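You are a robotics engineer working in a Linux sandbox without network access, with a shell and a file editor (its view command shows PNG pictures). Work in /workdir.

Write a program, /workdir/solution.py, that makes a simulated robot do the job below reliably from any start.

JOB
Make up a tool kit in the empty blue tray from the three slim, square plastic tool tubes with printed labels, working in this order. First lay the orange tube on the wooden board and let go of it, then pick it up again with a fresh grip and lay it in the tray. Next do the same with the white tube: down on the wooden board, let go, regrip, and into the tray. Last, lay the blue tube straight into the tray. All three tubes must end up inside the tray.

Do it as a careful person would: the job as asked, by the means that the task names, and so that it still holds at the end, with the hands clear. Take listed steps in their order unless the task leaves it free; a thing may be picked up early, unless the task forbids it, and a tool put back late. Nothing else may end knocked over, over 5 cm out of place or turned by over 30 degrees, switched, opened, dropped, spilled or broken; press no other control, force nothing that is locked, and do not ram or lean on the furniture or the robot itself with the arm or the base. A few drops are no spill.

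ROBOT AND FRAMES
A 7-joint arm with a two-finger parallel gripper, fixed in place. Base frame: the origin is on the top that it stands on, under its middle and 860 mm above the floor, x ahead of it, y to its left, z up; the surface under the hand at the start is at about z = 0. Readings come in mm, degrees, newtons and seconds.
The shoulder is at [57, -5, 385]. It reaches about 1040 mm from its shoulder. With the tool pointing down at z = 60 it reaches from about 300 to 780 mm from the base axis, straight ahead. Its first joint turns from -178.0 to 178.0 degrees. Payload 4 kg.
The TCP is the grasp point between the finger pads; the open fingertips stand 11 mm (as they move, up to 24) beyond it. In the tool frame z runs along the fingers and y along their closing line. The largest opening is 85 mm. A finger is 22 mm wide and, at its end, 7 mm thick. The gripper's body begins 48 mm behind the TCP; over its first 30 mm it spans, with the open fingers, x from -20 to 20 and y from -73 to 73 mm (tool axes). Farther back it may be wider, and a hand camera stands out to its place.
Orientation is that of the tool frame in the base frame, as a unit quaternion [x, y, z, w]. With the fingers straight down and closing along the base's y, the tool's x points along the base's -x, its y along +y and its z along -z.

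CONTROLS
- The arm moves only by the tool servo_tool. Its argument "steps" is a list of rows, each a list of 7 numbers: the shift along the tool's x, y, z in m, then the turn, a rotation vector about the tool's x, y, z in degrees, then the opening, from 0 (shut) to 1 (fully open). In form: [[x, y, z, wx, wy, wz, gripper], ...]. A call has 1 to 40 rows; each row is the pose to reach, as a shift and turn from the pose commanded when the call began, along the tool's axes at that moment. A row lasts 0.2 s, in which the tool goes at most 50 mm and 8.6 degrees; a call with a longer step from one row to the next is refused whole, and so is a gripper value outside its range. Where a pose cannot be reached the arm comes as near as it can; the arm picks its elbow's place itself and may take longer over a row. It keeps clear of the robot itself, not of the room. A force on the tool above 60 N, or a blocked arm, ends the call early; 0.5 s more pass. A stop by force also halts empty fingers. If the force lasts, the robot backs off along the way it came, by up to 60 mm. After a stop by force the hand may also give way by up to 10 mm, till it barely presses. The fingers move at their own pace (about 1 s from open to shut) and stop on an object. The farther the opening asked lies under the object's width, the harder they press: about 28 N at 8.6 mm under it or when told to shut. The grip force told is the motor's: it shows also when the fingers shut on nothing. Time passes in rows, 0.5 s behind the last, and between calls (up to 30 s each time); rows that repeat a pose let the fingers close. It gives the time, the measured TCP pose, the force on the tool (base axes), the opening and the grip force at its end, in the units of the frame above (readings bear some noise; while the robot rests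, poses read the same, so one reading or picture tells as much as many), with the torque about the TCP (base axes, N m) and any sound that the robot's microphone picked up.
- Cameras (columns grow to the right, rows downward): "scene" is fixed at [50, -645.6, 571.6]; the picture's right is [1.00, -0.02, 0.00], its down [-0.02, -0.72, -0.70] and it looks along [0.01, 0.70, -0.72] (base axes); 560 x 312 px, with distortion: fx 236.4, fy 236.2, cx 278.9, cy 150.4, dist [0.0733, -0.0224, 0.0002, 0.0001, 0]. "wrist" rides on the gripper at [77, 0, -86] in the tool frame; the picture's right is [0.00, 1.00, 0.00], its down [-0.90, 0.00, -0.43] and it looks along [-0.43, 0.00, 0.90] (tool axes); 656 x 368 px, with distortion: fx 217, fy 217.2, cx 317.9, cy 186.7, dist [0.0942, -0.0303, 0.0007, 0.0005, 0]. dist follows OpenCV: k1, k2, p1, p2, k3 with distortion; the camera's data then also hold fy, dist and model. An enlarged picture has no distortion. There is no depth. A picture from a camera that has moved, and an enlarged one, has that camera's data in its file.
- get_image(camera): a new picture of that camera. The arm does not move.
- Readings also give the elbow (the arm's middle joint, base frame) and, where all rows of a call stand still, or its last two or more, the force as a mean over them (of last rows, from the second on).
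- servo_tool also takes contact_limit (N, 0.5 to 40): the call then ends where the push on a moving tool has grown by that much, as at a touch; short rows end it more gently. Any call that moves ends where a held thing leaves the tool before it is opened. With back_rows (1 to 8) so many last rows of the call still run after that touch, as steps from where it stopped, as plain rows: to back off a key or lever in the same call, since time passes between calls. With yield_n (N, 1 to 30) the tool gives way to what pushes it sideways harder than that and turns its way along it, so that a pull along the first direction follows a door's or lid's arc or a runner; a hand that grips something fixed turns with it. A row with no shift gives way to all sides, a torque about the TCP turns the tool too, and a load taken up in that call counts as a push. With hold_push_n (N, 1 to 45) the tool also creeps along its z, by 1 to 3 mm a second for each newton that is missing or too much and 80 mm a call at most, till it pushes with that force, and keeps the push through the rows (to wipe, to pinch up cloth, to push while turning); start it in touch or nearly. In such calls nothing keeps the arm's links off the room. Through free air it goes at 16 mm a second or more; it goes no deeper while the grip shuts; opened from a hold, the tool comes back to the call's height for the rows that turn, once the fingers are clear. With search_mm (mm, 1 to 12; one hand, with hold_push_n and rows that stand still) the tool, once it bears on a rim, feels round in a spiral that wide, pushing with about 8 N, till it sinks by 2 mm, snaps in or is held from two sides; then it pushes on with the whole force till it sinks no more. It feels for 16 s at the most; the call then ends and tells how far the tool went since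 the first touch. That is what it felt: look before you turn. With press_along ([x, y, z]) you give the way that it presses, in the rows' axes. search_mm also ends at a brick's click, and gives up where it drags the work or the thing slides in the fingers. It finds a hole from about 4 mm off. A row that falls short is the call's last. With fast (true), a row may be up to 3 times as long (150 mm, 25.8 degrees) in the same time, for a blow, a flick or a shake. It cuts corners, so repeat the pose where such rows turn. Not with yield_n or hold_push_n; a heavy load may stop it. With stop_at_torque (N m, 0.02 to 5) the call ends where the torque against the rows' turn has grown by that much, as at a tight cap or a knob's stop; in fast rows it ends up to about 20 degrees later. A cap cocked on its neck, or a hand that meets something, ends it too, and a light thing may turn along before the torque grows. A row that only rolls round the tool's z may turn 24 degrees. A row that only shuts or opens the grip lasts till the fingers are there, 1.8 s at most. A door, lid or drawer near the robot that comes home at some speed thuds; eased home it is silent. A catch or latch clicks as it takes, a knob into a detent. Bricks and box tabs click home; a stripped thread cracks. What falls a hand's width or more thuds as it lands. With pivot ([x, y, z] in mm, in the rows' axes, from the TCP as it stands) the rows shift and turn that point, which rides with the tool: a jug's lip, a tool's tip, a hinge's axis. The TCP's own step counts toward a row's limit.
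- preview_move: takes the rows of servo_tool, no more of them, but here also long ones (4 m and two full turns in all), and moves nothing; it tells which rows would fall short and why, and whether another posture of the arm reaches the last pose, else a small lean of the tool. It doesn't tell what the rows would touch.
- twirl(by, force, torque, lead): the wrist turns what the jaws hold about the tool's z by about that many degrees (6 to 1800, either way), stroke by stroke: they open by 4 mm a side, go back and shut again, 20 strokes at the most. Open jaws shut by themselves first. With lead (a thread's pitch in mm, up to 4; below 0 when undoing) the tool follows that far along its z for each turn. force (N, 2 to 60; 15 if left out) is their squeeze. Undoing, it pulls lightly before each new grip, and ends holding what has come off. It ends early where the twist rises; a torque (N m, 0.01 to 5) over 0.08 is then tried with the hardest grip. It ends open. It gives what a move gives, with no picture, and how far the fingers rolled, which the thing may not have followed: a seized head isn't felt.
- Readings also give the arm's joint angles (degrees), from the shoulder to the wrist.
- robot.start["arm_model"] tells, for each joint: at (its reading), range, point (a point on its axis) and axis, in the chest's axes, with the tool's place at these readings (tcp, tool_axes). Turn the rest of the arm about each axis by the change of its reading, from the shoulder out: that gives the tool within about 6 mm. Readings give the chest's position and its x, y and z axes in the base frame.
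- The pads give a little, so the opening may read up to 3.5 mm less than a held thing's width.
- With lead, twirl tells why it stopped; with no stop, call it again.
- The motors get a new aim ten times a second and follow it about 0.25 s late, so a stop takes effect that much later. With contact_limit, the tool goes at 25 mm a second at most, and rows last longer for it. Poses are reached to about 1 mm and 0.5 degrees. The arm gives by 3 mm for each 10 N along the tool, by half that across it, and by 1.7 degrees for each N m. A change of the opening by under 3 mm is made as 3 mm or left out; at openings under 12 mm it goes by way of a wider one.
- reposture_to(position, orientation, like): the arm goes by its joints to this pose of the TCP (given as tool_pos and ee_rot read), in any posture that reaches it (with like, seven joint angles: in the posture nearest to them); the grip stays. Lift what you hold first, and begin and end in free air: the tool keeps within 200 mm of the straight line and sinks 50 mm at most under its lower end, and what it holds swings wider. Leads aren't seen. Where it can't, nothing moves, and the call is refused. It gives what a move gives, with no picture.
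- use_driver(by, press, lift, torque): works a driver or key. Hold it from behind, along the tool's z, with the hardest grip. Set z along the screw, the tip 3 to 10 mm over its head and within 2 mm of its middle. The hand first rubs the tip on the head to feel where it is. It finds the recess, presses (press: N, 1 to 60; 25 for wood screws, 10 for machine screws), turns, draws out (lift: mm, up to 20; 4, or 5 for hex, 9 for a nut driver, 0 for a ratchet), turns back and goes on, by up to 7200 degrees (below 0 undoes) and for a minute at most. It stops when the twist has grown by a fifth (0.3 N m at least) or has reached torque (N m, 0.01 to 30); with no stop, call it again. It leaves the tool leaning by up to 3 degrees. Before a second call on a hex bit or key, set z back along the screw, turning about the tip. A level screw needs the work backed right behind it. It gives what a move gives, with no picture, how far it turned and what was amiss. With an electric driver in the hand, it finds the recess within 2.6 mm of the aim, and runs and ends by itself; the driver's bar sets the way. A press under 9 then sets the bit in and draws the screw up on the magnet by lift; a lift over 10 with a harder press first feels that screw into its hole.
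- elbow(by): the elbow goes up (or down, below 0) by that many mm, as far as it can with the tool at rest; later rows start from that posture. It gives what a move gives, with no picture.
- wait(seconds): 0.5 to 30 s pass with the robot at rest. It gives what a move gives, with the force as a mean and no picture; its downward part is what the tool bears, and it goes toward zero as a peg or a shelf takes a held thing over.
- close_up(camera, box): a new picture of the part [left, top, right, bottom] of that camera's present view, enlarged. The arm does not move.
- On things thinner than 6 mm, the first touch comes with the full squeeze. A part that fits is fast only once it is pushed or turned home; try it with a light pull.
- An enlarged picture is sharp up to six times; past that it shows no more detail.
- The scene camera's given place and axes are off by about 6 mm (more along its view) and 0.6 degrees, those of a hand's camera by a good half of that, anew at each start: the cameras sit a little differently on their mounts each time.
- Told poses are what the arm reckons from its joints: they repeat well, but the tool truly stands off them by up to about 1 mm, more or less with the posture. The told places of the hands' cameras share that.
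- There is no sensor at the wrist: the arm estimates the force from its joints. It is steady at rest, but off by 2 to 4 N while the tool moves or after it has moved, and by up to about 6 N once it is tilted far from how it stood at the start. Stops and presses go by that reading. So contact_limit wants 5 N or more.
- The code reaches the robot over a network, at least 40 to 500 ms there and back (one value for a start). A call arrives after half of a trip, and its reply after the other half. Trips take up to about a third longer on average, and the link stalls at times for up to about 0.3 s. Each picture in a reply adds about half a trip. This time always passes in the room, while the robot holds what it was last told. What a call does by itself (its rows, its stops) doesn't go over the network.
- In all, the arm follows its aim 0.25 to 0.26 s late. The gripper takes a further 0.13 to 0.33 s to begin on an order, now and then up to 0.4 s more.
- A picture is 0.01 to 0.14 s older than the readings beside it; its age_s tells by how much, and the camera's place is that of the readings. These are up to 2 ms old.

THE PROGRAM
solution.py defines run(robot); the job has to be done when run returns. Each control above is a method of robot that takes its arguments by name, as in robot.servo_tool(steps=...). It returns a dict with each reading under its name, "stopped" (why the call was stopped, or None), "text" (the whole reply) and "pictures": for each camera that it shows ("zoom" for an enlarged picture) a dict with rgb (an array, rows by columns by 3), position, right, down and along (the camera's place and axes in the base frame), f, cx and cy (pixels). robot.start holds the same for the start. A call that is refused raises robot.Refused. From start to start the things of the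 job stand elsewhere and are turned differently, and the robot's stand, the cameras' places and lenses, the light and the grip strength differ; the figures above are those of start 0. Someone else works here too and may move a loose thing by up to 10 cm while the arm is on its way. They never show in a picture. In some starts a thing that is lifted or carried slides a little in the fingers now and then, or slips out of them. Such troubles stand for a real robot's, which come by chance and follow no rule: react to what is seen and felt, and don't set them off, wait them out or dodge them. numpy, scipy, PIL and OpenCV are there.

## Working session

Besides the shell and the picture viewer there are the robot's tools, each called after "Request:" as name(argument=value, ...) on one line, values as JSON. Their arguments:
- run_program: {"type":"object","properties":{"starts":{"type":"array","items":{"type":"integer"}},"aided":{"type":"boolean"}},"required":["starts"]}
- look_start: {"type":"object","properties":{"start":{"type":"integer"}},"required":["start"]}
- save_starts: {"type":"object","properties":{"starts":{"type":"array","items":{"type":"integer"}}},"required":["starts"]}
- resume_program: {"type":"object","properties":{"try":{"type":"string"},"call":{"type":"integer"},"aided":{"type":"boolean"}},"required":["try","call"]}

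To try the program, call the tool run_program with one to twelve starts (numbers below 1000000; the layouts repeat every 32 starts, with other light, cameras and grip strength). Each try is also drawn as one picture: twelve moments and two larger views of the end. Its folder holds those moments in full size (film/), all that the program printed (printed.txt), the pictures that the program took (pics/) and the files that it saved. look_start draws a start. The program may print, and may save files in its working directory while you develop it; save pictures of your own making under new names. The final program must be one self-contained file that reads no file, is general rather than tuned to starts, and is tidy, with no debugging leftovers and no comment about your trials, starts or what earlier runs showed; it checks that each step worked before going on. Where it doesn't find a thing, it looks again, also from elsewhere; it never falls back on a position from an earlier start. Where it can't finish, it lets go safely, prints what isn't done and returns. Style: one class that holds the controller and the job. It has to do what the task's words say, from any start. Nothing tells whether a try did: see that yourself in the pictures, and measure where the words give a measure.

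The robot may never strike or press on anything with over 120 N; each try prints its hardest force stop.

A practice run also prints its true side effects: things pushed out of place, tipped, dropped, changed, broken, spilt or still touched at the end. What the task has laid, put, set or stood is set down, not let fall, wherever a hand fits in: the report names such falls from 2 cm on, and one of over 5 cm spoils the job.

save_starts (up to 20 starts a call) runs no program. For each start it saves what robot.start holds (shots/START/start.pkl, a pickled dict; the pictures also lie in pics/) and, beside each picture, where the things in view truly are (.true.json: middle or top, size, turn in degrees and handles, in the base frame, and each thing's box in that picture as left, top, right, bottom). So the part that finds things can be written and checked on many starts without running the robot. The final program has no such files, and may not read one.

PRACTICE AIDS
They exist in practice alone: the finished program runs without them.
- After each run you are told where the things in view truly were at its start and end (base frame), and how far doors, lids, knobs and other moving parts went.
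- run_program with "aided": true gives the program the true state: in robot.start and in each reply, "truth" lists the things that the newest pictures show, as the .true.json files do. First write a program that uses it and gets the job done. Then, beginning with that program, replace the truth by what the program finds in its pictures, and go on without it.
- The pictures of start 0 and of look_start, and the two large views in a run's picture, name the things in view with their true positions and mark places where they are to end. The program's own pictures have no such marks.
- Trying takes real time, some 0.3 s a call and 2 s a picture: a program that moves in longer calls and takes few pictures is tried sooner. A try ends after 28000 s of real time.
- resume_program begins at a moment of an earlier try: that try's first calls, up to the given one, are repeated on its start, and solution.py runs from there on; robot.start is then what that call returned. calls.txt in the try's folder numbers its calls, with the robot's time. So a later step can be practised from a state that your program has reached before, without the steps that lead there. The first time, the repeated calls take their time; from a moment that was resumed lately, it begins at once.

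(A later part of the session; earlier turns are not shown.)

```bash
cd /workdir && cat dev/see.py
```

```text
    # ------------------------------------------------------------------ geometry

    @staticmethod
    def wrap(angle):
        return (angle + 180.0) % 360.0 - 180.0

    @staticmethod
    def ramp(value, zero, one):
        return np.clip((value - zero) / (one - zero), 0.0, 1.0)

    @staticmethod
    def heading(vector):
        return np.degrees(np.arctan2(vector[..., 1], vector[..., 0]))

    @staticmethod
    def direction(angle):
        return np.stack([np.cos(np.radians(angle)), np.sin(np.radians(angle))], -1)

    @staticmethod
    def box(x, y, foot, yaw, size):
        """An upright box that stands at height foot."""
        cos, sin = np.cos(np.radians(yaw)), np.sin(np.radians(yaw))
        return SimpleNamespace(centre=np.array([x, y, foot + size[2] / 2]), size=np.asarray(size, float),
                               axes=np.array([[cos, -sin, 0.0], [sin, cos, 0.0], [0.0, 0.0, 1.0]]))

    def tube_between(self, ends):
        """A tube whose axis runs through these two points."""
        axis = ends[1] - ends[0]
        angles = [self.heading(axis), -np.degrees(np.arcsin(axis[2] / np.linalg.norm(axis)))]
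        return SimpleNamespace(centre=ends.mean(axis=0), size=TUBE,
                               axes=Rotation.from_euler("ZY", angles, degrees=True).as_matrix())

    @staticmethod
    def axis_points(box, count):
        return box.centre + np.linspace(-0.5, 0.5, count)[:, None] * box.size[0] * box.axes[:, 0]

    def footing(self, box):
        """A box's x, y and yaw."""
        return np.array([*box.centre[:2], self.heading(box.axes[:, 0])])

    @staticmethod
    def corners(box):
        return box.centre + (CORNERS * box.size) @ box.axes.T

    @staticmethod
    def inset(box, xy):
        """How far these places lie inside the outline of an upright box."""
        local = (np.asarray(xy)[..., :2] - box.centre[:2]) @ box.axes[:2, :2]
        return (box.size[:2] / 2 - np.abs(local)).min(axis=-1)

    def bench_inset(self, place):
        return cv2.pointPolygonTest(self.bench, place[:2].tolist(), True)

    @staticmethod
    def same_place(box, other):
        return np.linalg.norm(box.centre - other.centre) < 12 and abs(box.axes[:, 0] @ other.axes[:, 0]) > 0.98

    def tray_walls(self):
        return [SimpleNamespace(centre=self.tray.centre + side * (TRAY[axis] - TRAY_WALL) / 2 * self.tray.axes[:, axis],
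                                axes=self.tray.axes, size=np.where(np.arange(3) == axis, TRAY_WALL, TRAY))
                for axis in (0, 1) for side in (-1, 1)]

    def lying(self, tube):
        """The tube as it would lie flat on what is under it."""
        x, y, yaw = self.footing(tube)
        return self.box(x, y, float(self.surface(tube.centre)), yaw, TUBE)

    def surface(self, xy):
        """Height of the bench, the board or the tray's floor under these places."""
        height = np.zeros(np.shape(xy)[:-1])
        for box, top in ((self.tray, TRAY_FLOOR), (self.board, BOARD[2])):
            if box is not None:
                height = np.where(self.inset(box, xy) > 0, top, height)
        return height

    # ------------------------------------------------------------------ pictures

    def make_view(self, picture):
        """A picture without distortion, with its colours and the pixels that the hand leaves free."""
        rgb = picture["rgb"]
        lens = np.array([[picture["f"], 0, picture["cx"]],
                         [0, picture.get("fy", picture["f"]), picture["cy"]], [0, 0, 1.0]])
        shown = np.ones(rgb.shape[:2], np.uint8)
        if "dist" in picture:
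            rgb, shown = (cv2.undistort(image, lens, np.asarray(picture["dist"], float))
                          for image in (rgb, shown))
        balanced = np.maximum(rgb * self.gains / 255, self.ramp(np.float32(rgb), 155, 255))     # glare stays white
        rgb = cv2.GaussianBlur(np.float32(np.minimum(balanced, 1)), (0, 0), 0.7)
        hue, saturation, value = cv2.split(cv2.cvtColor(rgb, cv2.COLOR_RGB2HSV))
        light = float(np.percentile(value, 85))
        dark = (value < 0.42 * light) & (np.ptp(rgb, axis=2) < 0.1)
        dark[:len(dark) // 2] = False
        labels = ndimage.label(dark | (shown == 0))[0]
        hand = np.isin(labels, labels[-1][labels[-1] > 0]) & dark
        hidden = ndimage.binary_dilation(hand, iterations=4) | ndimage.binary_dilation(shown == 0, iterations=2)
        axes = np.array([picture["right"], picture["down"], picture["along"]])
        lab = cv2.cvtColor(rgb, cv2.COLOR_RGB2Lab) / np.float32(light)
        return SimpleNamespace(rgb=rgb, lab=lab, hue=hue, saturation=saturation, value=value, light=light,
                               free=(~hidden).astype(np.float32), matrix=lens @ axes, f=picture["f"],
                               position=np.array(picture["position"], float))

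    def balance_colours(self, view):
        """Sets the gains by the bench's green; only part of the way, as its sheen changes it too."""
        bench = view.rgb[(self.bench_green(view) > 0.9) & (view.value < 0.96)]
        if len(bench) > 1000:
            self.gains = np.sqrt(BENCH_GREEN / np.median(bench / bench[:, 1:2], axis=0))

    @staticmethod
    def altered(thing, **changes):
        return SimpleNamespace(**{**vars(thing), **changes})

    @staticmethod
    def project(view, points):
        rays = (points - view.position) @ view.matrix.T
        return np.clip(rays[..., :2] / np.maximum(rays[..., 2:], 1e-3), -2e4, 2e4).astype(np.float32)

    @staticmethod
    def sample(image, pixels):
        grid = pixels if pixels.ndim == 3 else pixels[None]
        values = cv2.remap(image, grid.astype(np.float32), None, cv2.INTER_LINEAR)
        return values.reshape(pixels.shape[:-1] + image.shape[2:])

    def outline_mask(self, view, points, margin=0):
        mask = np.zeros(view.hue.shape, np.uint8)
        cv2.fillConvexPoly(mask, cv2.convexHull(np.rint(self.project(view, points)).astype(np.int32)), 1)
        return cv2.dilate(mask, np.ones((2 * margin + 1,) * 2, np.uint8)) > 0

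    def tint(self, view, low, high, saturation):
        """How well each pixel falls into a range of hues, from 0 to 1."""
        return (self.ramp(view.hue, low - 3, low + 3) * self.ramp(view.hue, high + 3, high - 3)
                * self.ramp(view.saturation, saturation - 0.05, saturation + 0.05)
                * self.ramp(view.value, 0.12 * view.light, 0.22 * view.light))

    def paleness(self, view):
        return (self.ramp(view.saturation, 0.21, 0.13)
                * self.ramp(view.value, 0.45 * view.light, 0.6 * view.light))

    @staticmethod
    def highlights(view, width, print_width=1):
        """By how much patches up to this many pixels wide are whiter than what is round them."""
        white = cv2.morphologyEx(view.rgb.min(axis=2), cv2.MORPH_CLOSE, np.ones((print_width,) * 2, np.uint8))
        disc = cv2.getStructuringElement(cv2.MORPH_ELLIPSE, (width, width))
        return cv2.morphologyEx(white, cv2.MORPH_TOPHAT, disc) / view.light

    def bench_green(self, view):
        return self.tint(view, 125, 185, 0.25)

    def wood(self, view):
        return self.tint(view, 22, 75, 0.16) * self.ramp(view.value, 0.35 * view.light, 0.5 * view.light)

    def tray_blue(self, view):
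        return self.tint(view, 186, 232, 0.33)

    def plastic(self, lab, colour):
        """How well these Lab colours suit a tube's cap; a label counts as white."""
        light, red, yellow = np.moveaxis(lab, -1, 0)
        bluish = self.ramp(yellow + 0.1 * light, -9, -15)
        if colour == "orange":
            return self.ramp(red, 9, 15) * self.ramp(yellow, 12, 20)
        if colour == "blue":
            return self.ramp(red, -8, -2) * bluish
        return self.ramp(light, 45, 60) * self.ramp(abs(red - 1), 15, 9) * self.ramp(yellow, 24, 18) * (1 - bluish)

    def tube_body(self, lab, colour):
        """How well these Lab colours suit any part of a tube: its cap, its label or its paler sleeve."""
        light, red, yellow = np.moveaxis(lab, -1, 0)
        sleeve = 0.0
        if colour == "orange":
            sleeve = self.ramp(light, 70, 80) * self.ramp(red, -6, 0) * self.ramp(yellow, 12, 20)
        elif colour == "blue":
            sleeve = 0.6 * self.ramp(light, 60, 70) * self.ramp(yellow, -20, -30)
        return np.maximum(np.maximum(self.plastic(lab, colour), self.plastic(lab, "white")), sleeve)

    # ------------------------------------------------------------------ finding things

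    @staticmethod
    def plan_grid(cell, area=PLAN_AREA):
        return np.stack(np.meshgrid(np.arange(area[0], area[1], cell), np.arange(area[2], area[3], cell)), -1)

    def plan_view(self, views, maps, grid, height):
        """The mean of the views' maps, seen from above at this height, and how many views show each cell."""
        points = np.dstack([grid, np.broadcast_to(height, grid.shape[:2])])
        total, count = 0.0, 0.0
        for view, image in zip(views, maps):
            pixels = self.project(view, points)
            free = self.sample(view.free, pixels)
            total, count = total + free * self.sample(image, pixels), count + free
        return total / np.maximum(count, 1e-3), count

    def match_rectangle(self, plan, grid, size, gap, band):
        """Places (x, y, yaw) where a rectangle of this size stands out best in a plan view."""
        cell = grid[0, 1, 0] - grid[0, 0, 0]
        reach = int((np.hypot(*size[:2]) / 2 + gap + band) / cell) + 1
        offsets = np.stack(np.meshgrid(*[np.arange(-reach, reach + 1) * cell] * 2), -1)
        yaws = np.arange(0.0, 180.0, 6.0)
        scores = []
        for yaw in yaws:
            beyond = np.abs(offsets @ self.box(0, 0, 0, yaw, size).axes[:2, :2]) - size[:2] / 2
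            inside = beyond.max(-1) < 0
            kernel = inside / inside.sum()
            for side in (0, 1):
                strip = (beyond[..., side] > gap) & (beyond[..., side] < gap + band) & (beyond[..., 1 - side] < 0)
                kernel -= 0.5 * strip / strip.sum()
            scores.append(cv2.filter2D(plan, -1, kernel.astype(np.float32), borderType=cv2.BORDER_CONSTANT))
        return self.best_places(scores, yaws, grid, 2, size[0] / 3)

    def best_places(self, scores, yaws, grid, number, apart):
        """The highest peaks (x, y, yaw) of the scores; one in line with a higher one counts for less."""
        best, turn = np.max(scores, 0), np.argmax(scores, 0)
        places = []
        while len(places) < number and best.max() > 0.2:
            at = np.unravel_index(best.argmax(), best.shape)
            places.append(np.array([*grid[at], yaws[turn[at]]]))
            best[np.abs((grid - grid[at]) @ self.direction(yaws[turn[at]] + 90)) < 10] *= 0.7
            best[np.linalg.norm(grid - grid[at], axis=-1) < apart] = 0
        return places

    def edge_contrast(self, view, image, box, band):
        """The contrast along a box's outline: inside minus outside in a map, or any change in a colour picture."""
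        hull = cv2.convexHull(self.project(view, self.corners(box)), clockwise=False)[:, 0]
        edges = np.roll(hull, -1, 0) - hull
        lengths = np.linalg.norm(edges, axis=1) + 1e-6
        share = (np.arange(24) + 0.5) / 24
        points = (hull[:, None] + edges[:, None] * share[:, None]).reshape(-1, 2)
        normals = np.repeat(edges[:, ::-1] * [1, -1] / lengths[:, None], len(share), 0)
        pixels = max(1.2, band * view.f / np.linalg.norm(box.centre - view.position))
        probes = points + normals * pixels * np.array([-1.0, -0.4, 0.4, 1.0])[:, None, None]
        values = self.sample(image, probes)
        contrast = values[:2].mean(0) - values[2:].mean(0)
        if image.ndim == 3:
            contrast = np.tanh(np.linalg.norm(contrast, axis=1) / 21)
        free = self.sample(view.free, probes).min(0)
        weights = np.repeat(np.sqrt(lengths) / np.sqrt(lengths).sum(), len(share)) / len(share)
        return SimpleNamespace(total=weights @ (contrast * free), seen=weights @ free, contrast=contrast * free,
                               weights=weights, points=points, normals=normals)

    def fit_outlines(self, views, maps, make_boxes, start, steps, bands, stiffness=0.0):
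        """Adjusts the numbers that make some boxes till their outlines lie on the maps' edges."""
        def misfit(change, band):
            totals = [self.edge_contrast(view, image, box, band).total
                      for box in make_boxes(start + change * steps) for view, image in zip(views, maps)]
            return stiffness * (change @ change) - sum(totals)

        change = np.zeros(len(start))
        for band in bands:
            simplex = np.vstack([change, change + np.eye(len(start)) * band / bands[0]])
            change = optimize.minimize(misfit, change, (band,), "Nelder-Mead",
                                       options={"initial_simplex": simplex, "xatol": 0.02, "fatol": 1e-3}).x
        return start + change * steps

    def fit_box(self, views, maps, make_box, *settings):
        return make_box(self.fit_outlines(views, maps, lambda numbers: [make_box(numbers)], *settings))

    def find_slab(self, views, colour_map, size):
        """The board or the tray, or None where too little of its outline is seen."""
        maps = [colour_map(view).astype(np.float32) for view in views]
        grid = self.plan_grid(6.0)
        plan = self.plan_view(views, maps, grid, 0.7 * size[2])[0]
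        best, best_score = None, 0.45
        for place in self.match_rectangle(plan, grid, size, 10, 25):
            box = self.fit_box(views, maps, lambda p: self.box(p[0], p[1], 0, p[2], size),
                               place, np.array([10.0, 10.0, 3.0]), (14, 6, 2.5))
            edges = [self.edge_contrast(view, image, box, 8) for view, image in zip(views, maps)]
            score = sum(edge.total for edge in edges) / max(sum(edge.seen for edge in edges), 0.6)
            if score > best_score:
                best, best_score = box, score
                best.score = score #DEV
        return best

    def refit_slab(self, view, slab):
        """The board or tray fitted anew near its known place, or None where it is not there."""
        colour_map, least = (self.wood, 0.45) if slab is self.board else (self.tray_blue, 0.68)
        image = colour_map(view).astype(np.float32)
        box = self.fit_box([view], [image], lambda p: self.box(p[0], p[1], 0, p[2], slab.size),
                           self.footing(slab), np.array([4.0, 4.0, 1.5]), (8, 3), 0.001)
        edge = self.edge_contrast(view, image, box, 6)
        box.score = edge.total / max(edge.seen, 0.1) #DEV
        return box if edge.total > least * max(edge.seen, 0.1) else None

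    def tube_places(self, view, colour):
        """Places (x, y, yaw) of strips as long as a tube that differ from what lies on both sides of them."""
        reach = min(1.5 * view.position[2], 560)
        grid = self.plan_grid(3.0, np.repeat(view.position[:2], 2) + [-reach, reach, -reach, reach])
        pixels = self.project(view, np.dstack([grid, self.surface(grid) + 0.75 * TUBE[2]]))
        lab = cv2.blur(self.sample(view.lab, pixels), (2, 2))
        own = self.plastic(lab, colour) * self.sample(view.free, pixels)
        body = self.tube_body(lab, colour) * self.sample(view.free, pixels)
        body = cv2.morphologyEx(body, cv2.MORPH_CLOSE, np.ones((3, 3), np.uint8))

        def at(image, distance, yaw):
            return np.roll(image, -np.rint(self.direction(yaw)[::-1] * distance / 3).astype(int), (0, 1))

        yaws = np.arange(0.0, 180.0, 6.0)
        scores = []
        for yaw in yaws:
            sides = [np.square(lab - at(lab, way, yaw + 90)) @ np.ones(3, np.float32) for way in (-19, 19)]
            ridge = body * np.tanh(np.sqrt(np.minimum(*sides)) / 22)
            strip = np.array([at(ridge, along, yaw) for along in np.linspace(-50, 50, 9)])
            beyond = np.maximum(at(ridge, -72, yaw), at(ridge, 72, yaw))
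            coloured = np.maximum(at(own, -35, yaw), at(own, 35, yaw))
            scores.append(coloured * (strip.mean(0) + 0.5 * strip.min(0) - 0.5 * beyond))
        return self.best_places(scores, yaws, grid, 5, 22)

    def tube_score(self, view, colour, box):
        """How surely this box is the tube: filled with its colour and label, edged all round, and on the bench."""
        spots = np.array([[x, y, 0.3] for x in np.linspace(-0.44, 0.44, 19) for y in (-0.22, 0, 0.22)])
        pixels = self.project(view, box.centre + (spots * box.size) @ box.axes.T)
        inside = self.sample(view.lab, pixels)
        own, label = self.plastic(inside, colour), self.plastic(inside, "white")
        if self.sample(view.free, pixels).mean() < 0.9 or own.mean() < (0.7 if colour == "white" else 0.28):
            return 0.0
        filled = self.tube_body(inside, colour).reshape(-1, 3).max(axis=1).mean()
        edge = self.edge_contrast(view, view.lab, box, 5)
        scale = view.f / np.linalg.norm(box.centre - view.position)
        beyond = self.sample(view.lab, edge.points + edge.normals * 6 * scale)
        body = np.median(inside[own >= own.mean() - 0.01], axis=0)
        ends_here = self.ramp(np.linalg.norm(beyond - body, axis=1), 4, 14)
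        axis = (pixels[-2] - pixels[1]) / np.linalg.norm(pixels[-2] - pixels[1])
        sides = []
        for way in (axis, -axis, axis[::-1] * [1, -1], axis[::-1] * [-1, 1]):
            facing = edge.weights * (edge.normals @ way > 0.7)
            sides.append(facing @ (edge.contrast * ends_here) / max(facing.sum(), 1e-6))
        on_bench = 1.0 if self.surface(self.corners(box)).any() else self.ramp(np.mean(beyond[:, 1] < -12), 0.1, 0.3)
        doubt = self.ramp(self.bench_inset(box.centre), -10, -30)
        if colour == "white":
            for other in (tube for name, tube in self.tubes.items() if name != colour):
                covered = self.outline_mask(view, self.corners(other), margin=int(4 * scale))
                doubt += self.ramp(self.sample(np.float32(covered), pixels[1::3]).mean(), 0.2, 0.45)
        elif colour == "blue":
            doubt += self.sample(np.float32(self.wall_mask(view)), pixels).mean() * self.ramp(label.mean(), 0.4, 0.25)
        box.dbg = (own.mean(), filled, *sides, on_bench, doubt) #DEV
        return filled * on_bench * (1 - 0.5 * min(doubt, 1)) * (np.mean(sides) + min(sides)) / 2

    def against_tray(self, view):
        """The view with the tray made green, since its blue is only a little less violet than the blue tube's."""
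        outline = self.outline_mask(view, self.corners(self.tray), margin=4)
        blue = outline * self.tint(view, 170, 255, 0.15)
        bare = (blue * view.free > 0.5) & (view.hue > 195)
        if bare.sum() < 500:
            return view
        hue = np.where(bare, view.hue, np.median(view.hue[bare]))
        usual = 195 + cv2.medianBlur(np.uint8((hue - 195) * 4), int(50 * view.f / view.position[2]) | 1) / 4
        tray = blue * self.ramp(cv2.medianBlur(view.hue, 3) - usual, 4.0, 1.5)
        return self.altered(view, lab=np.float32(view.lab - tray[..., None] * [0, 40, 0]))

    def wall_mask(self, view):
        """The pixels in which the tray's walls stand."""
        inner = self.corners(self.altered(self.tray, size=TRAY - 2 * TRAY_WALL))
        floor = self.outline_mask(view, inner[::2]) & self.outline_mask(view, inner[1::2])
        return self.outline_mask(view, self.corners(self.tray), margin=2) & ~floor

    def may_be_propped(self, tube, colour, margin):
        """Whether a tube reaches so near to the board's edge, a wall or another thing that it may lie on it."""
        points = self.axis_points(tube, 25)
        things = [*self.parts, *self.tray_walls(), *(other for name, other in self.tubes.items() if name != colour)]
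        return (np.abs(self.inset(self.board, points)).min() < margin + 3
                or any(self.inset(thing, points).max() > -margin for thing in things))

    def fit_tube(self, view, colour, place):
        """The tube near this place with its score: flat on the surface or, where that fits badly, raised."""
        foot = float(self.surface(place[:2]))

        def level(numbers):
            rise = np.clip(numbers[3], -foot, 60 - foot) if len(numbers) > 3 else 0.0
            shift = (view.position[:2] - numbers[:2]) * rise / (view.position[2] - foot - TUBE[2] / 2)
            return self.box(*(numbers[:2] + shift), foot + rise, numbers[2], TUBE)

        def fit(start, steps):
            along = np.append(self.direction(start[2]), np.zeros(len(start) - 2))
            start = max((start + shift * along for shift in range(-15, 16, 3)),
                        key=lambda numbers: self.edge_contrast(view, view.lab, level(numbers), 5).total)
            tube = self.fit_box([view], [view.lab], level, start, np.array(steps, float), (7, 3.5, 2))
            tube.score = self.tube_score(view, colour, tube)
            return tube

        flat = fit(place, (4, 4, 3))
        if flat.score > 0.8 or view.position[2] > CLEAR_HEIGHT or not self.may_be_propped(flat, colour, 12):
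            return flat
        raised = fit(np.append(place, 15), (5, 5, 3, 12))
        raised.score -= 0.08
        return self.best_tube([flat, raised])

    def find_tube(self, view, colour, least=LIKELY):
        """The tube of this colour in a view, or None.

        Less is asked of one that lies where it is expected, and more where a grasp has failed.
        """
        seen = self.against_tray(view)
        expected = self.tubes.get(colour)
        places = self.tube_places(seen, colour) + ([] if expected is None else [self.footing(expected)])
        found = [self.fit_tube(seen, colour, place) for place in places]
        for tube in found:
            tube.view = seen
            tube.score += 0.2 * (expected is not None and self.same_place(tube, expected))
            tube.score -= 0.15 * sum(self.same_place(tube, grasp.tube) for grasp in self.failed_grasps)
        self.dbg = found #DEV
        return self.best_tube(tube for tube in found if tube.score > least)

    @staticmethod
    def best_tube(tubes):
        return max((tube for tube in tubes if tube is not None), key=lambda tube: tube.score, default=None)

    def triangulate(self, first, second, colour):
        """A tube as two views of it agree best: level or sloping either way, at whatever height."""
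        views = [first.view, second.view]
        labs = [view.lab for view in views]

        def between(ends):
            return self.tube_between(ends.reshape(2, 3))

        def contrast(ends):
            return sum(self.edge_contrast(view, view.lab, between(ends), 5).total for view in views)

        fits = []
        for tube, slopes in itertools.product((first, second), ((0,), (15, 25, 35, 45), (-15, -25, -35, -45))):
            camera = tube.view.position
            rays = self.axis_points(tube, 2) - camera
            heights = [low + np.maximum([slope, -slope], 0) for low in range(9, 75, 4) for slope in slopes]
            start = max((np.ravel(camera + rays * (pair - camera[2])[:, None] / rays[:, 2:]) for pair in heights),
                        key=contrast)
            fits.append(self.fit_box(views, labs, between, start, np.full(6, 4.0), (5, 2)))
        return max(fits, key=lambda tube: sum(self.tube_score(view, colour, tube) for view in views))

    def measure_held(self, view):
        """Finds how far off its middle the tube is held, since it may have been moved or have slid."""
        view = self.against_tray(view)
        spots = TUBE * [[x, y, -0.5] for x in np.linspace(-0.47, 0.47, 24) for y in (-0.3, 0, 0.3)]

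        def fit(held):
            box = self.held_box(held)
            edge = self.edge_contrast(view, view.lab, box, 3)
            pixels = self.project(view, box.centre + spots @ box.axes.T)
            lab = self.sample(view.lab, pixels)
            grey = self.ramp(np.linalg.norm(lab[:, 1:] - [1, 4], axis=1), 22, 14)
            filled = np.max([self.tube_body(lab, held.colour), grey, 1 - self.sample(view.free, pixels)], axis=0)
            unchanged = self.ramp(abs(held.centre[0] - self.held.centre[0]), 20, 4)
            return edge.total - 0.6 * edge.seen + filled.reshape(-1, 3).max(axis=1).mean() + 0.15 * unchanged

        shifts = np.arange(-70, 71, 2) - self.held.centre[0]
        self.held = max((self.altered(self.held, centre=self.held.centre + shift * self.held.axes[:, 0])
                         for shift in shifts), key=fit)

    def find_bench(self, views):
        """The outline of as much of the bench as the views show."""
        grid = self.plan_grid(10.0)
        plan = self.plan_view(views, [self.bench_green(view) for view in views], grid, 0.0)[0]
        green = ndimage.binary_opening(plan > 0.7, iterations=2)
        covered = np.vstack([self.corners(self.board), self.corners(self.tray)])
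        return cv2.convexHull(np.vstack([grid[green], covered[:, :2]]).astype(np.float32))

    def find_parts(self, views):
        """Boxes round whatever covers the board."""
        grid = self.plan_grid(4.0)
        plan, count = self.plan_view(views, [self.wood(view) for view in views], grid, BOARD[2])
        covered = (plan < 0.5) & (count > 0.5) & (self.inset(self.board, grid) > 12)
        labels, number = ndimage.label(ndimage.binary_opening(ndimage.binary_fill_holes(covered), iterations=2))
        parts = []
        for label in range(1, number + 1):
            (x, y), (length, width), yaw = cv2.minAreaRect(grid[labels == label].astype(np.float32))
            parts.append(self.box(x, y, BOARD[2], yaw, [length + 4, width + 4, PART_HEIGHT]))
        return parts

    def find_bottles(self, views):
        """The bottles' axes, by their lids: discs that all views show white at a lid's height."""
        grid = self.plan_grid(5.0)
        bright = [self.highlights(view, 51) for view in views]
        white = [self.paleness(view) * self.ramp(view.value, 0.7 * view.light, 0.9 * view.light) for view in views]
        radii = np.hypot(*np.mgrid[-6:7, -6:7]) * 5.0
        disc, ring = radii < LID_RADIUS - 4, (radii > LID_RADIUS + 4) & (radii < LID_RADIUS + 14)
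        disc, ring = (np.float32(kernel / kernel.sum()) for kernel in (disc, ring))
        heights = BOTTLE_HEIGHT + np.array([-10.0, -2.0, 6.0])
        scores = []
        for height in heights:
            contrast, count, whiteness = 0.0, 0, 1.0
            for view, *maps in zip(views, bright, white):
                (spots, free), (pale, _) = (self.plan_view([view], [image], grid, height) for image in maps)
                shown = cv2.filter2D(free, -1, disc) > 0.9
                contrast = contrast + shown * cv2.filter2D(spots, -1, disc - ring)
                whiteness = np.minimum(whiteness, np.where(shown, cv2.filter2D(pale, -1, disc), 1))
                count = count + shown
            scores.append(contrast / np.maximum(count, 1) * whiteness * (count > 1))
        best = np.max(scores, 0)
        bottles, limit = [], max(0.15, 0.35 * best.max())
        while best.max() > limit:
            at = np.unravel_index(best.argmax(), best.shape)
            bottles.append(self.box(*grid[at], 0, 0, [0, 0, BOTTLE_HEIGHT]))
            best[np.linalg.norm(grid - grid[at], axis=-1) < 1.6 * BOTTLE_RADIUS] = 0
        return bottles

    def find_upstand(self, views):
        """The bench's upstand, by its pale top edge: a long line on which the views agree at one height."""
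        grid = self.plan_grid(5.0)
        maps = [self.ramp(self.highlights(view, 17), 0.04, 0.16) * self.ramp(view.saturation, 0.3, 0.2)
                for view in views]
        best, best_length = None, 200.0
        for height in np.arange(70.0, 260.0, 8.0):
            plan, count = self.plan_view(views, maps, grid, height)
            marked = (plan > 0.5) & (count > 1.9)
            points, weights = grid[marked], plan[marked]
            for yaw in np.arange(0.0, 180.0, 1.0) if len(points) else ():
                offsets = points @ self.direction(yaw + 90)
                votes = np.bincount(((offsets - offsets.min()) / 5).astype(int), weights)
                votes = np.convolve(votes, np.ones(3))
                length = votes.max() * 5 / 3
                if length > best_length:
                    middle = offsets.min() + (votes.argmax() - 0.5) * 5
                    best, best_length = (points[np.abs(offsets - middle) < 12], height), length
        if best is None:
            return None
        points, height = best
        along = np.linalg.svd(points - points.mean(0), full_matrices=False)[2][0]
        return self.box(*points.mean(0), 0, self.heading(along), [3000, 16, height + 6])
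```

```bash
cd /workdir && cat dev/act.py
```

```text
    # ------------------------------------------------------------------ poses

    def azimuth(self, place):
        return self.heading(place[..., :2] - self.shoulder[:2])

    def radius(self, place):
        return np.linalg.norm(place[..., :2] - self.shoulder[:2], axis=-1)

    def frames(self, poses):
        """The tool's axes at these poses."""
        yaw = np.radians(self.azimuth(poses) + poses[:, 3])
        cos, sin, zero = np.cos(yaw), np.sin(yaw), np.zeros(len(poses))
        down = np.stack([cos, sin, zero, sin, -cos, zero, zero, zero, zero - 1], -1).reshape(-1, 3, 3)
        lean = Rotation.from_rotvec(np.column_stack([poses[:, 5], -poses[:, 4], zero]), degrees=True)
        return lean.as_matrix() @ down

    def wrists(self, poses):
        """Where the wrist is at these poses, seen from the shoulder."""
        return poses[:, :3] - self.hand_length * self.frames(poses)[:, :, 2] - self.shoulder

    def wrist_bend(self, poses):
        """How far the hand is bent inward from the forearm's line, with the elbow up."""
        wrist = self.wrists(poses)
        span = np.linalg.norm(wrist, axis=1)
        cosine = (span ** 2 + self.forearm ** 2 - self.upper_arm ** 2) / (2 * span * self.forearm)
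        forearm_lean = np.degrees(np.arccos(-wrist[:, 2] / span) - np.arccos(np.clip(cosine, -1, 1)))
        return forearm_lean - (poses[:, 4:] * self.direction(self.azimuth(poses))).sum(axis=1)

    def within_reach(self, poses):
        """The poses, leaning outward as far as the arm needs to reach them."""
        poses = np.array(poses, float)
        outward = self.direction(self.azimuth(poses))
        for _ in range(4):
            wrist = self.wrists(poses)
            span = np.sqrt(np.maximum((self.upper_arm + self.forearm - 15) ** 2 - wrist[:, 2] ** 2, 0))
            excess = np.maximum(np.linalg.norm(wrist[:, :2], axis=1) - span, 0)
            poses[:, 4:] += outward * np.degrees(excess / self.hand_length)[:, None]
        return poses

    def poses_for(self, targets, yaws, leans, offsets):
        """Poses that bring points of the tool frame (offsets) to the targets, the camera heading at yaws."""
        poses = np.column_stack([targets, np.zeros(len(targets)), leans])
        for _ in range(3):
            poses[:, 3] = self.wrap(yaws - self.azimuth(poses))
            poses[:, :3] = targets - np.einsum("nij,nj->ni", self.frames(poses), offsets)
            poses[:, 4:] = leans
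            poses = self.within_reach(poses)
        poses[:, 3] = self.wrap(yaws - self.azimuth(poses))
        return poses

    def tool(self):
        """The TCP and the tool's axes as they read now."""
        return np.array(self.reading["tool_pos"], float), Rotation.from_quat(self.reading["ee_rot"]).as_matrix()

    def pose(self):
        place, axes = self.tool()
        lean = self.direction(self.heading(axes[:, 2])) * np.degrees(np.arccos(min(1.0, -axes[2, 2])))
        upright = Rotation.from_rotvec([-lean[1], lean[0], 0], degrees=True).apply(axes[:, 0])
        joint = self.reading["joint angles"][6]
        turn = joint + self.wrap(self.heading(upright) - self.azimuth(place) - joint)
        return np.array([*place, turn, *lean])

    @staticmethod
    def at_height(pose, height):
        return np.array([*pose[:2], height, *pose[3:]])

    # ------------------------------------------------------------------ room round the hand

    @staticmethod
    def fingertip(opening):
        """How far the fingertips stand beyond the TCP."""
        return np.sqrt(57.5 ** 2 - (opening / 2 - 5.5) ** 2) - 33.4

    def hand_shape(self, opening):
        """The hand and the held tube as discs (x, y, z, radius) in the tool frame."""
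        half, tip = opening / 2, self.fingertip(opening)
        finger = [(8, half + 3.5, tip, 4), (4, half + 8, tip - 5, 4), (8, half + 3.5, tip - 36, 4),
                  (14, half + 8, tip - 37, 6), (5, half + 24, tip - 43, 8),
                  (5, (half + 83) / 2, (tip - 110) / 2, 8), (5, 59, -67, 8), (5, 59, -90, 8)]
        finger += [(8, y, tip, 4) for y in np.arange(TUBE[1] / 2 + 3.5, half, 7.0)]      # its way as it shuts
        discs = [(x * i, y * j, z, r) for x, y, z, r in finger for i in (-1, 1) for j in (-1, 1)]
        discs += [(0, 0, -48, 24), (0, 0, -75, 39), (0, 0, -130, 46), (0, 0, -200, 48), (0, 0, -270, 56)]
        discs += [(-42, y, -72, 17) for y in (-8, 8)] + [(60, 0, -95, 10), (84, 0, -75, 20), (84, 0, -115, 20)]
        discs += [(55, y, z, 20) for y in (-28, 0, 28) for z in (-135, -180)]
        if self.held is not None:
            discs += [(*(self.held.centre + along * self.held.axes[:, 0] + [0, 0, 4]), 9.5)
                      for along in np.linspace(-52, 52, 9)]
        return np.array(discs, float)

    def obstacles(self, ignoring):
        """Each as (box, rounding, the gap wanted beside it, the gap wanted above it)."""
        found = [(bottle, BOTTLE_RADIUS, 35, 25) for bottle in self.bottles]
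        found += [(part, 0, 15, 8) for part in self.parts]
        found += [(tube, 0, 10, 5) for tube in self.tubes.values()]
        if self.upstand is not None:
            found.append((self.upstand, 0, 25, 20))
        if self.board is not None:
            found.append((self.board, 0, 14, 1))
        if self.tray is not None:
            found += [(wall, 0, 14, 4) for wall in self.tray_walls()]
        return [item for item in found if not any(item[0] is thing for thing in ignoring)]

    def discs_at(self, poses, opening):
        shape = self.hand_shape(opening)
        return poses[:, None, :3] + shape[:, :3] @ self.frames(poses).transpose(0, 2, 1), shape[:, 3]

    @staticmethod
    def room_beside(obstacle, points, radii):
        """For each pose's discs, the narrowest gap to the obstacle as a share of the gap wanted."""
        box, rounding, beside, above = obstacle
        beyond = np.abs((points[..., :2] - box.centre[:2]) @ box.axes[:2, :2]) - box.size[:2] / 2
        long, wide = beyond[..., 0], beyond[..., 1]
        gap = np.hypot(np.maximum(long, 0), np.maximum(wide, 0)) + np.minimum(np.maximum(long, wide), 0)
        low = points[..., 2] < box.centre[2] + box.size[2] / 2 + above
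        return np.where(low, gap - radii - rounding, np.inf).min(axis=1) / beside

    def room(self, poses, opening, ignoring=()):
        """1 where a pose has all the room wanted, 0 where it touches something or the arm cannot take it."""
        points, radii = self.discs_at(poses, opening)
        shares = [self.room_beside(item, points, radii) for item in self.obstacles(ignoring)]
        shares += [1 + (self.radius(poses) - MIN_RADIUS) / 40, 1 + (self.wrist_bend(poses) - WRIST_BEND) / 14,
                   1.5 + (MAX_AZIMUTH - np.abs(self.azimuth(poses))) / 8]
        return np.minimum(np.min(shares, axis=0), 1.0)

    # ------------------------------------------------------------------ moving

    def line(self, start, end, step):
        """Poses along the straight way, at most this far and a quarter as many degrees apart."""
        shares = np.linspace(0, 1, 41)[:, None]
        fine = self.within_reach(start + shares * (end - start))
        turns = Rotation.from_matrix(self.frames(fine))
        effort = np.maximum(np.linalg.norm(np.diff(fine[:, :3], axis=0), axis=1) / step,
                            np.degrees((turns[:-1].inv() * turns[1:]).magnitude()) / min(step / 4, 7.0))
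        done = np.append(0, np.cumsum(effort + 1e-6))
        count = int(np.ceil(done[-1]))
        marks = np.linspace(0, done[-1], count + 1)
        if count > 2:
            marks = np.sort(np.append(marks, [marks[1] * 0.35, marks[-1] - marks[1] * 0.35]))
        return self.within_reach(start + np.interp(marks[1:], done, shares[:, 0])[:, None] * (end - start))

    def move(self, target, step=None, **limits):
        """Goes straight to a pose. Tells whether it got there without a stop."""
        poses = self.line(self.pose(), np.asarray(target, float), step or (40 if self.held is None else 28))
        for first in range(0, len(poses), 39):
            part = poses[first:first + 39]
            place, axes = self.tool()
            turns = Rotation.from_matrix(axes.T @ self.frames(part)).as_rotvec(degrees=True)
            rows = np.column_stack([(part[:, :3] - place) @ axes / 1000, turns,
                                    np.full(len(part), self.opening / FULL_OPENING)]).tolist()
            self.reading = self.robot.servo_tool(steps=rows + rows[-1:], **limits)
            if self.held is not None and not self.gripping():
                self.put_held_tube_off()
                return False
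            if self.reading["stopped"] or np.linalg.norm(self.tool()[0] - part[-1, :3]) > 6:
                return False
        return True

    def lower(self, pose, step):
        """Goes down to a pose by feel, trying a stop again gently. Returns how far above it the hand is held up."""
        held = self.held
        for attempt in range(4):
            height = self.pose()[2]
            arrived = self.move(pose, step, contact_limit=TOUCH_FORCE)
            if arrived or self.held is not held or attempt > 0 and height - self.pose()[2] < 2:
                break
            step = 2.5
        return self.pose()[2] - pose[2]

    def rise(self, height=CARRY_HEIGHT):
        if self.pose()[2] < height - 10:
            self.move(self.at_height(self.pose(), height), step=20)

    def set_opening(self, opening):
        self.opening = opening
        self.reading = self.robot.servo_tool(steps=[[0, 0, 0, 0, 0, 0, opening / FULL_OPENING]] * 3)

    def gripping(self):
        """Whether something keeps the shut fingers apart."""
        return self.reading["opening"] > TUBE[1] - 6

    def held_box(self, held=None):
        """The held tube's box in the base frame."""
        held = held or self.held
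        place, axes = self.tool()
        return SimpleNamespace(centre=place + axes @ held.centre, axes=axes @ held.axes, size=held.size)

    def put_held_tube_off(self):
        """Notes that the tube is out of the hand, let go or lost, and expects it right below."""
        self.tubes[self.held.colour] = self.lying(self.held_box())
        self.held = None

    def routes(self, start, end):
        """Ways from one pose to another, as lists of poses, the shortest first."""
        top = max(start[2], end[2])
        azimuths = np.linspace(self.azimuth(start), self.azimuth(end), 5)
        spots = [start[:2], end[:2], (start[:2] + end[:2]) / 2]
        spots += [self.shoulder[:2] + radius * self.direction(azimuth)
                  for radius in (350, 470, 590) for azimuth in azimuths]
        ways = [[end]] if abs(start[2] - end[2]) < 60 else []
        for spot in spots:
            before, after = (np.array([*spot, top, *pose[3:]]) for pose in (start, end))
            ways += [[self.at_height(start, top), before, after, self.at_height(end, top), end],
                     [self.at_height(start, top), (before + after) / 2, self.at_height(end, top), end]]
        high = max(top, CLEAR_HEIGHT)
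        ways.append([self.at_height(start, high), self.at_height(end, high), end])
        ways.insert(0, [self.at_height(start, top), self.at_height(end, top), end])

        def length(way):
            steps = np.diff([start, *way], axis=0)
            return np.linalg.norm(steps[:, :4] * [1, 1, 2, 2], axis=1).round().sum()

        return sorted(ways, key=length)

    def travel(self, target):
        """Goes round the obstacles to a pose; it stops where a held tube gets lost."""
        start, opening = self.pose(), max(self.opening, self.reading["opening"])
        target = self.within_reach([target])[0]
        enough = 0.9 * max(0.3, self.room(np.array([start, target]), opening).min())
        best, best_room = None, -np.inf
        for way in self.routes(start, target):
            poses = np.vstack([self.line(a, b, 25) for a, b in zip([start, *way], way)])
            room = self.room(poses, opening).min()
            if room > best_room + 0.02:
                best, best_room = way, room
            if room >= enough:
                break
        held = self.held
        for pose in best:
            if np.abs(pose - self.pose()).max() > 2.0 or pose is best[-1]:
                arrived = self.move(pose, **({} if best_room > 0 else {"contact_limit": TOUCH_FORCE}))
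                if not arrived and self.held is held:
                    arrived = self.move(pose, 5, contact_limit=TOUCH_FORCE)
                if self.held is not held:
                    return
                if not arrived:
                    raise RuntimeError("the arm is blocked on its way")

    def restore_posture(self):
        """Where the wrist has flipped over, takes the arm back to its usual posture, high above everything."""
        if self.reading["joint angles"][5] > -15:
            return
        self.rise(SURVEY_HEIGHT)
        if self.pose()[2] < CLEAR_HEIGHT:
            raise RuntimeError("the hand cannot rise")
        azimuth = float(self.azimuth(self.pose()))
        poses = np.array([[*(self.shoulder[:2] + SURVEY_RADIUS * self.direction(azimuth)), SURVEY_HEIGHT, 0, 0, 0]])
        self.reading = self.robot.reposture_to(position=poses[0, :3].tolist(), like=[azimuth, 15, 0, 85, 0, 80, 0],
                                               orientation=Rotation.from_matrix(self.frames(poses)[0]).as_quat().tolist())

    # ------------------------------------------------------------------ looking round

    def look(self):
        reply = self.robot.get_image(camera="wrist")
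        self.shot = reply #DEV
        view = self.make_view(reply["pictures"]["wrist"])
        view.tool = self.tool()
        view.position += view.tool[1] @ self.camera_shift
        return view

    def calibrate(self, views):
        """Finds how the hand's camera sits on its mount, by where the finger pads stand in all views alike."""
        place, axes = views[-1].tool
        opening = self.reading["opening"]
        brightest = np.max([view.value / view.light for view in views], axis=0)
        dark = np.float32(self.ramp(brightest, 0.9, 0.45))
        whole = self.altered(views[-1], free=np.ones_like(dark))

        def pads(shift):
            centres = [[0, side * (opening + PAD[1]) / 2, self.fingertip(opening) - PAD[2] / 2] for side in (-1, 1)]
            return [SimpleNamespace(centre=place + axes @ (centre - shift), axes=axes, size=PAD) for centre in centres]

        shift = self.fit_outlines([whole], [dark], pads, np.zeros(3), np.full(3, 3.0), (6, 3, 1.2), 0.001)
        self.camera_shift = self.camera_shift + shift
        for view in views:
            view.position += view.tool[1] @ shift

    def past_held_tube(self, view):
        """The view without the pixels that the held tube covers."""
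        if self.held is None:
            return view
        covered = self.outline_mask(view, self.corners(self.held_box()), margin=10)
        return self.altered(view, free=view.free * ~covered)

    def overview(self, azimuth, radius=SURVEY_RADIUS):
        """A view from high above the bench."""
        outward = self.direction(np.clip(azimuth, -MAX_AZIMUTH, MAX_AZIMUTH))
        self.travel(np.array([*(self.shoulder[:2] + radius * outward), SURVEY_HEIGHT, 0, *(12 * outward)]))
        return self.past_held_tube(self.look())

    def close_view(self, place, unlike=None):
        """A view of a place from nearby; with unlike, from another side than that view."""
        if self.held is None:
            self.rise()
            self.opening = FULL_OPENING
        options = itertools.product(range(0, 360, 20), (-30, 30, 90), (0, -70, 70, -140, 140), (0, 1))
        yaws, ahead, aside, high = np.array(list(options), float).T
        targets = np.column_stack([np.tile(place[:2], (len(yaws), 1)), np.where(high, CLEAR_HEIGHT, VIEW_HEIGHT)])
        poses = self.poses_for(targets, yaws, np.zeros((len(yaws), 2)), np.column_stack([ahead, aside, 0 * yaws]))
        merit = (2 * self.room(poses, self.opening) - self.turning_cost(poses) - 0.8 * high
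                 - np.abs(ahead - 30) / 250 - np.abs(aside) / 600 - np.linalg.norm(poses[:, 4:], axis=1) / 100)
        if unlike is not None:
            tcp, axes = unlike.tool
            frames = self.frames(poses)
            cameras = poses[:, :3] + frames @ ((unlike.position - tcp) @ axes)
            merit += np.minimum(np.abs((cameras - unlike.position) @ axes[:, 1]), 120) / 250
            merit += 0.2 * np.abs(frames[:, :, 0] @ axes[:, 1])
        self.travel(poses[merit.argmax()])
        return self.past_held_tube(self.look())

    def sweep_azimuths(self):
        """Directions from which the bench is seen whole, starting at the end nearer to the hand."""
        azimuths = self.azimuth(self.board.centre) + np.array([-38, -12, 14, 36, 54, 70, 86])
        azimuths = np.unique(np.clip(azimuths, -MAX_AZIMUTH, MAX_AZIMUTH))
        return azimuths[::-1] if self.azimuth(self.pose()) > azimuths.mean() else azimuths

    def survey(self):
        """Rises clear of everything and finds the things and the obstacles."""
        if not self.move(self.at_height(self.pose(), CLEAR_HEIGHT + 10), step=25):
            raise RuntimeError("the hand cannot rise from its start")
        self.board = self.find_slab([self.make_view(self.robot.start["pictures"]["scene"])], self.wood, BOARD)
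        if self.board is None:
            self.board = self.search_slab("board", self.wood, BOARD, (0, -45, 45))
        views = [self.overview(azimuth) for azimuth in self.sweep_azimuths()]
        self.calibrate(views)
        self.board = self.find_slab(views, self.wood, BOARD) or self.board
        self.parts = self.find_parts(views)
        self.bottles = self.find_bottles(views)
        self.upstand = self.find_upstand(views)
        self.tray = (self.find_slab(views, self.tray_blue, TRAY)
                     or self.search_slab("tray", self.tray_blue, TRAY, self.sweep_azimuths()))
        self.bench = self.find_bench(views)
        for colour in ("orange", "blue", "white"):
            tube = self.best_tube([self.find_tube(view, colour) for view in views])
            if tube is not None:
                self.tubes[colour] = tube

    def search_slab(self, name, colour_map, size, azimuths, near=None):
        """Looks for the board or the tray: closely round a place where one is given, then from high above."""
        views = []
        for _ in range(0 if near is None else 2):
            views.append(self.close_view(near, *views))
        slab = self.find_slab(views, colour_map, size) if views else None
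        for azimuth in azimuths:
            slab = slab or self.find_slab([self.overview(azimuth, 560)], colour_map, size)
        if slab is None:
            raise RuntimeError(f"the {name} is not found")
        return slab

    def check_slab(self, name, view):
        """Makes sure where the board or the tray stands; if it has been moved, what lies on it has gone along."""
        slab, colour_map = (self.board, self.wood) if name == "board" else (self.tray, self.tray_blue)
        found = (self.refit_slab(view, slab)
                 or self.search_slab(name, colour_map, slab.size, self.sweep_azimuths(), slab.centre))
        if found.axes[:, 0] @ slab.axes[:, 0] < 0:
            found.axes = found.axes * [-1, -1, 1]
        if not self.same_place(found, slab):
            turn = found.axes @ slab.axes.T
            for thing in (*self.tubes.values(), *self.parts):
                if self.inset(slab, thing.centre) > 0:
                    thing.centre, thing.axes = found.centre + turn @ (thing.centre - slab.centre), turn @ thing.axes
        elif name == "board":
            return
        slab.centre, slab.axes = found.centre, found.axes

    def check_neighbours(self, view, place, colour):
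        """Notes where the other tubes round a place lie now, as far as the view shows them clearly."""
        for name, known in list(self.tubes.items()):
            if name != colour and np.linalg.norm((known.centre - place)[:2]) < 130:
                self.tubes[name] = self.find_tube(view, name, SURE) or known

    def look_closely(self, colour, place):
        """The tube round this place or None, seen from a second side where the first leaves a doubt."""
        view, tube = None, None
        for _ in range(2):
            view = self.close_view(place, view)
            self.check_neighbours(view, place, colour)
            tube = self.best_tube([tube, self.find_tube(view, colour)])
            if tube is not None and tube.score > SURE:
                break
        return tube

    def search_tube(self, colour):
        """Looks for a tube round its last known place, then wherever a view from high above hints at it."""
        tube = self.look_closely(colour, self.tubes[colour].centre) if colour in self.tubes else None
        for azimuth in self.sweep_azimuths():
            if tube is None:
                hint = self.find_tube(self.overview(azimuth), colour, HINT)
                tube = hint and self.look_closely(colour, hint.centre)
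        if tube is None:
            raise RuntimeError(f"the {colour} tube is not found")
        return tube

    def locate(self, colour, view=None):
        """Finds where a tube lies now: in this view if it shows it, and from two sides if it may not lie flat."""
        tube = self.tubes[colour] = view and self.find_tube(view, colour) or self.search_tube(colour)
        if self.may_be_propped(tube, colour, 8) or not self.lies_flat(tube):
            again = self.find_tube(self.close_view(tube.centre, tube.view), colour, HINT)
            if again is not None and np.linalg.norm((again.centre - tube.centre)[:2]) < 35:
                solid = self.triangulate(tube, again, colour)
                self.tubes[colour] = self.lying(solid) if self.lies_flat(solid) else solid
        return self.tubes[colour]

    def lies_flat(self, tube):
        ends = self.axis_points(tube, 2)
        return (ends[:, 2] - self.lying(tube).centre[2]).max() < 7
```

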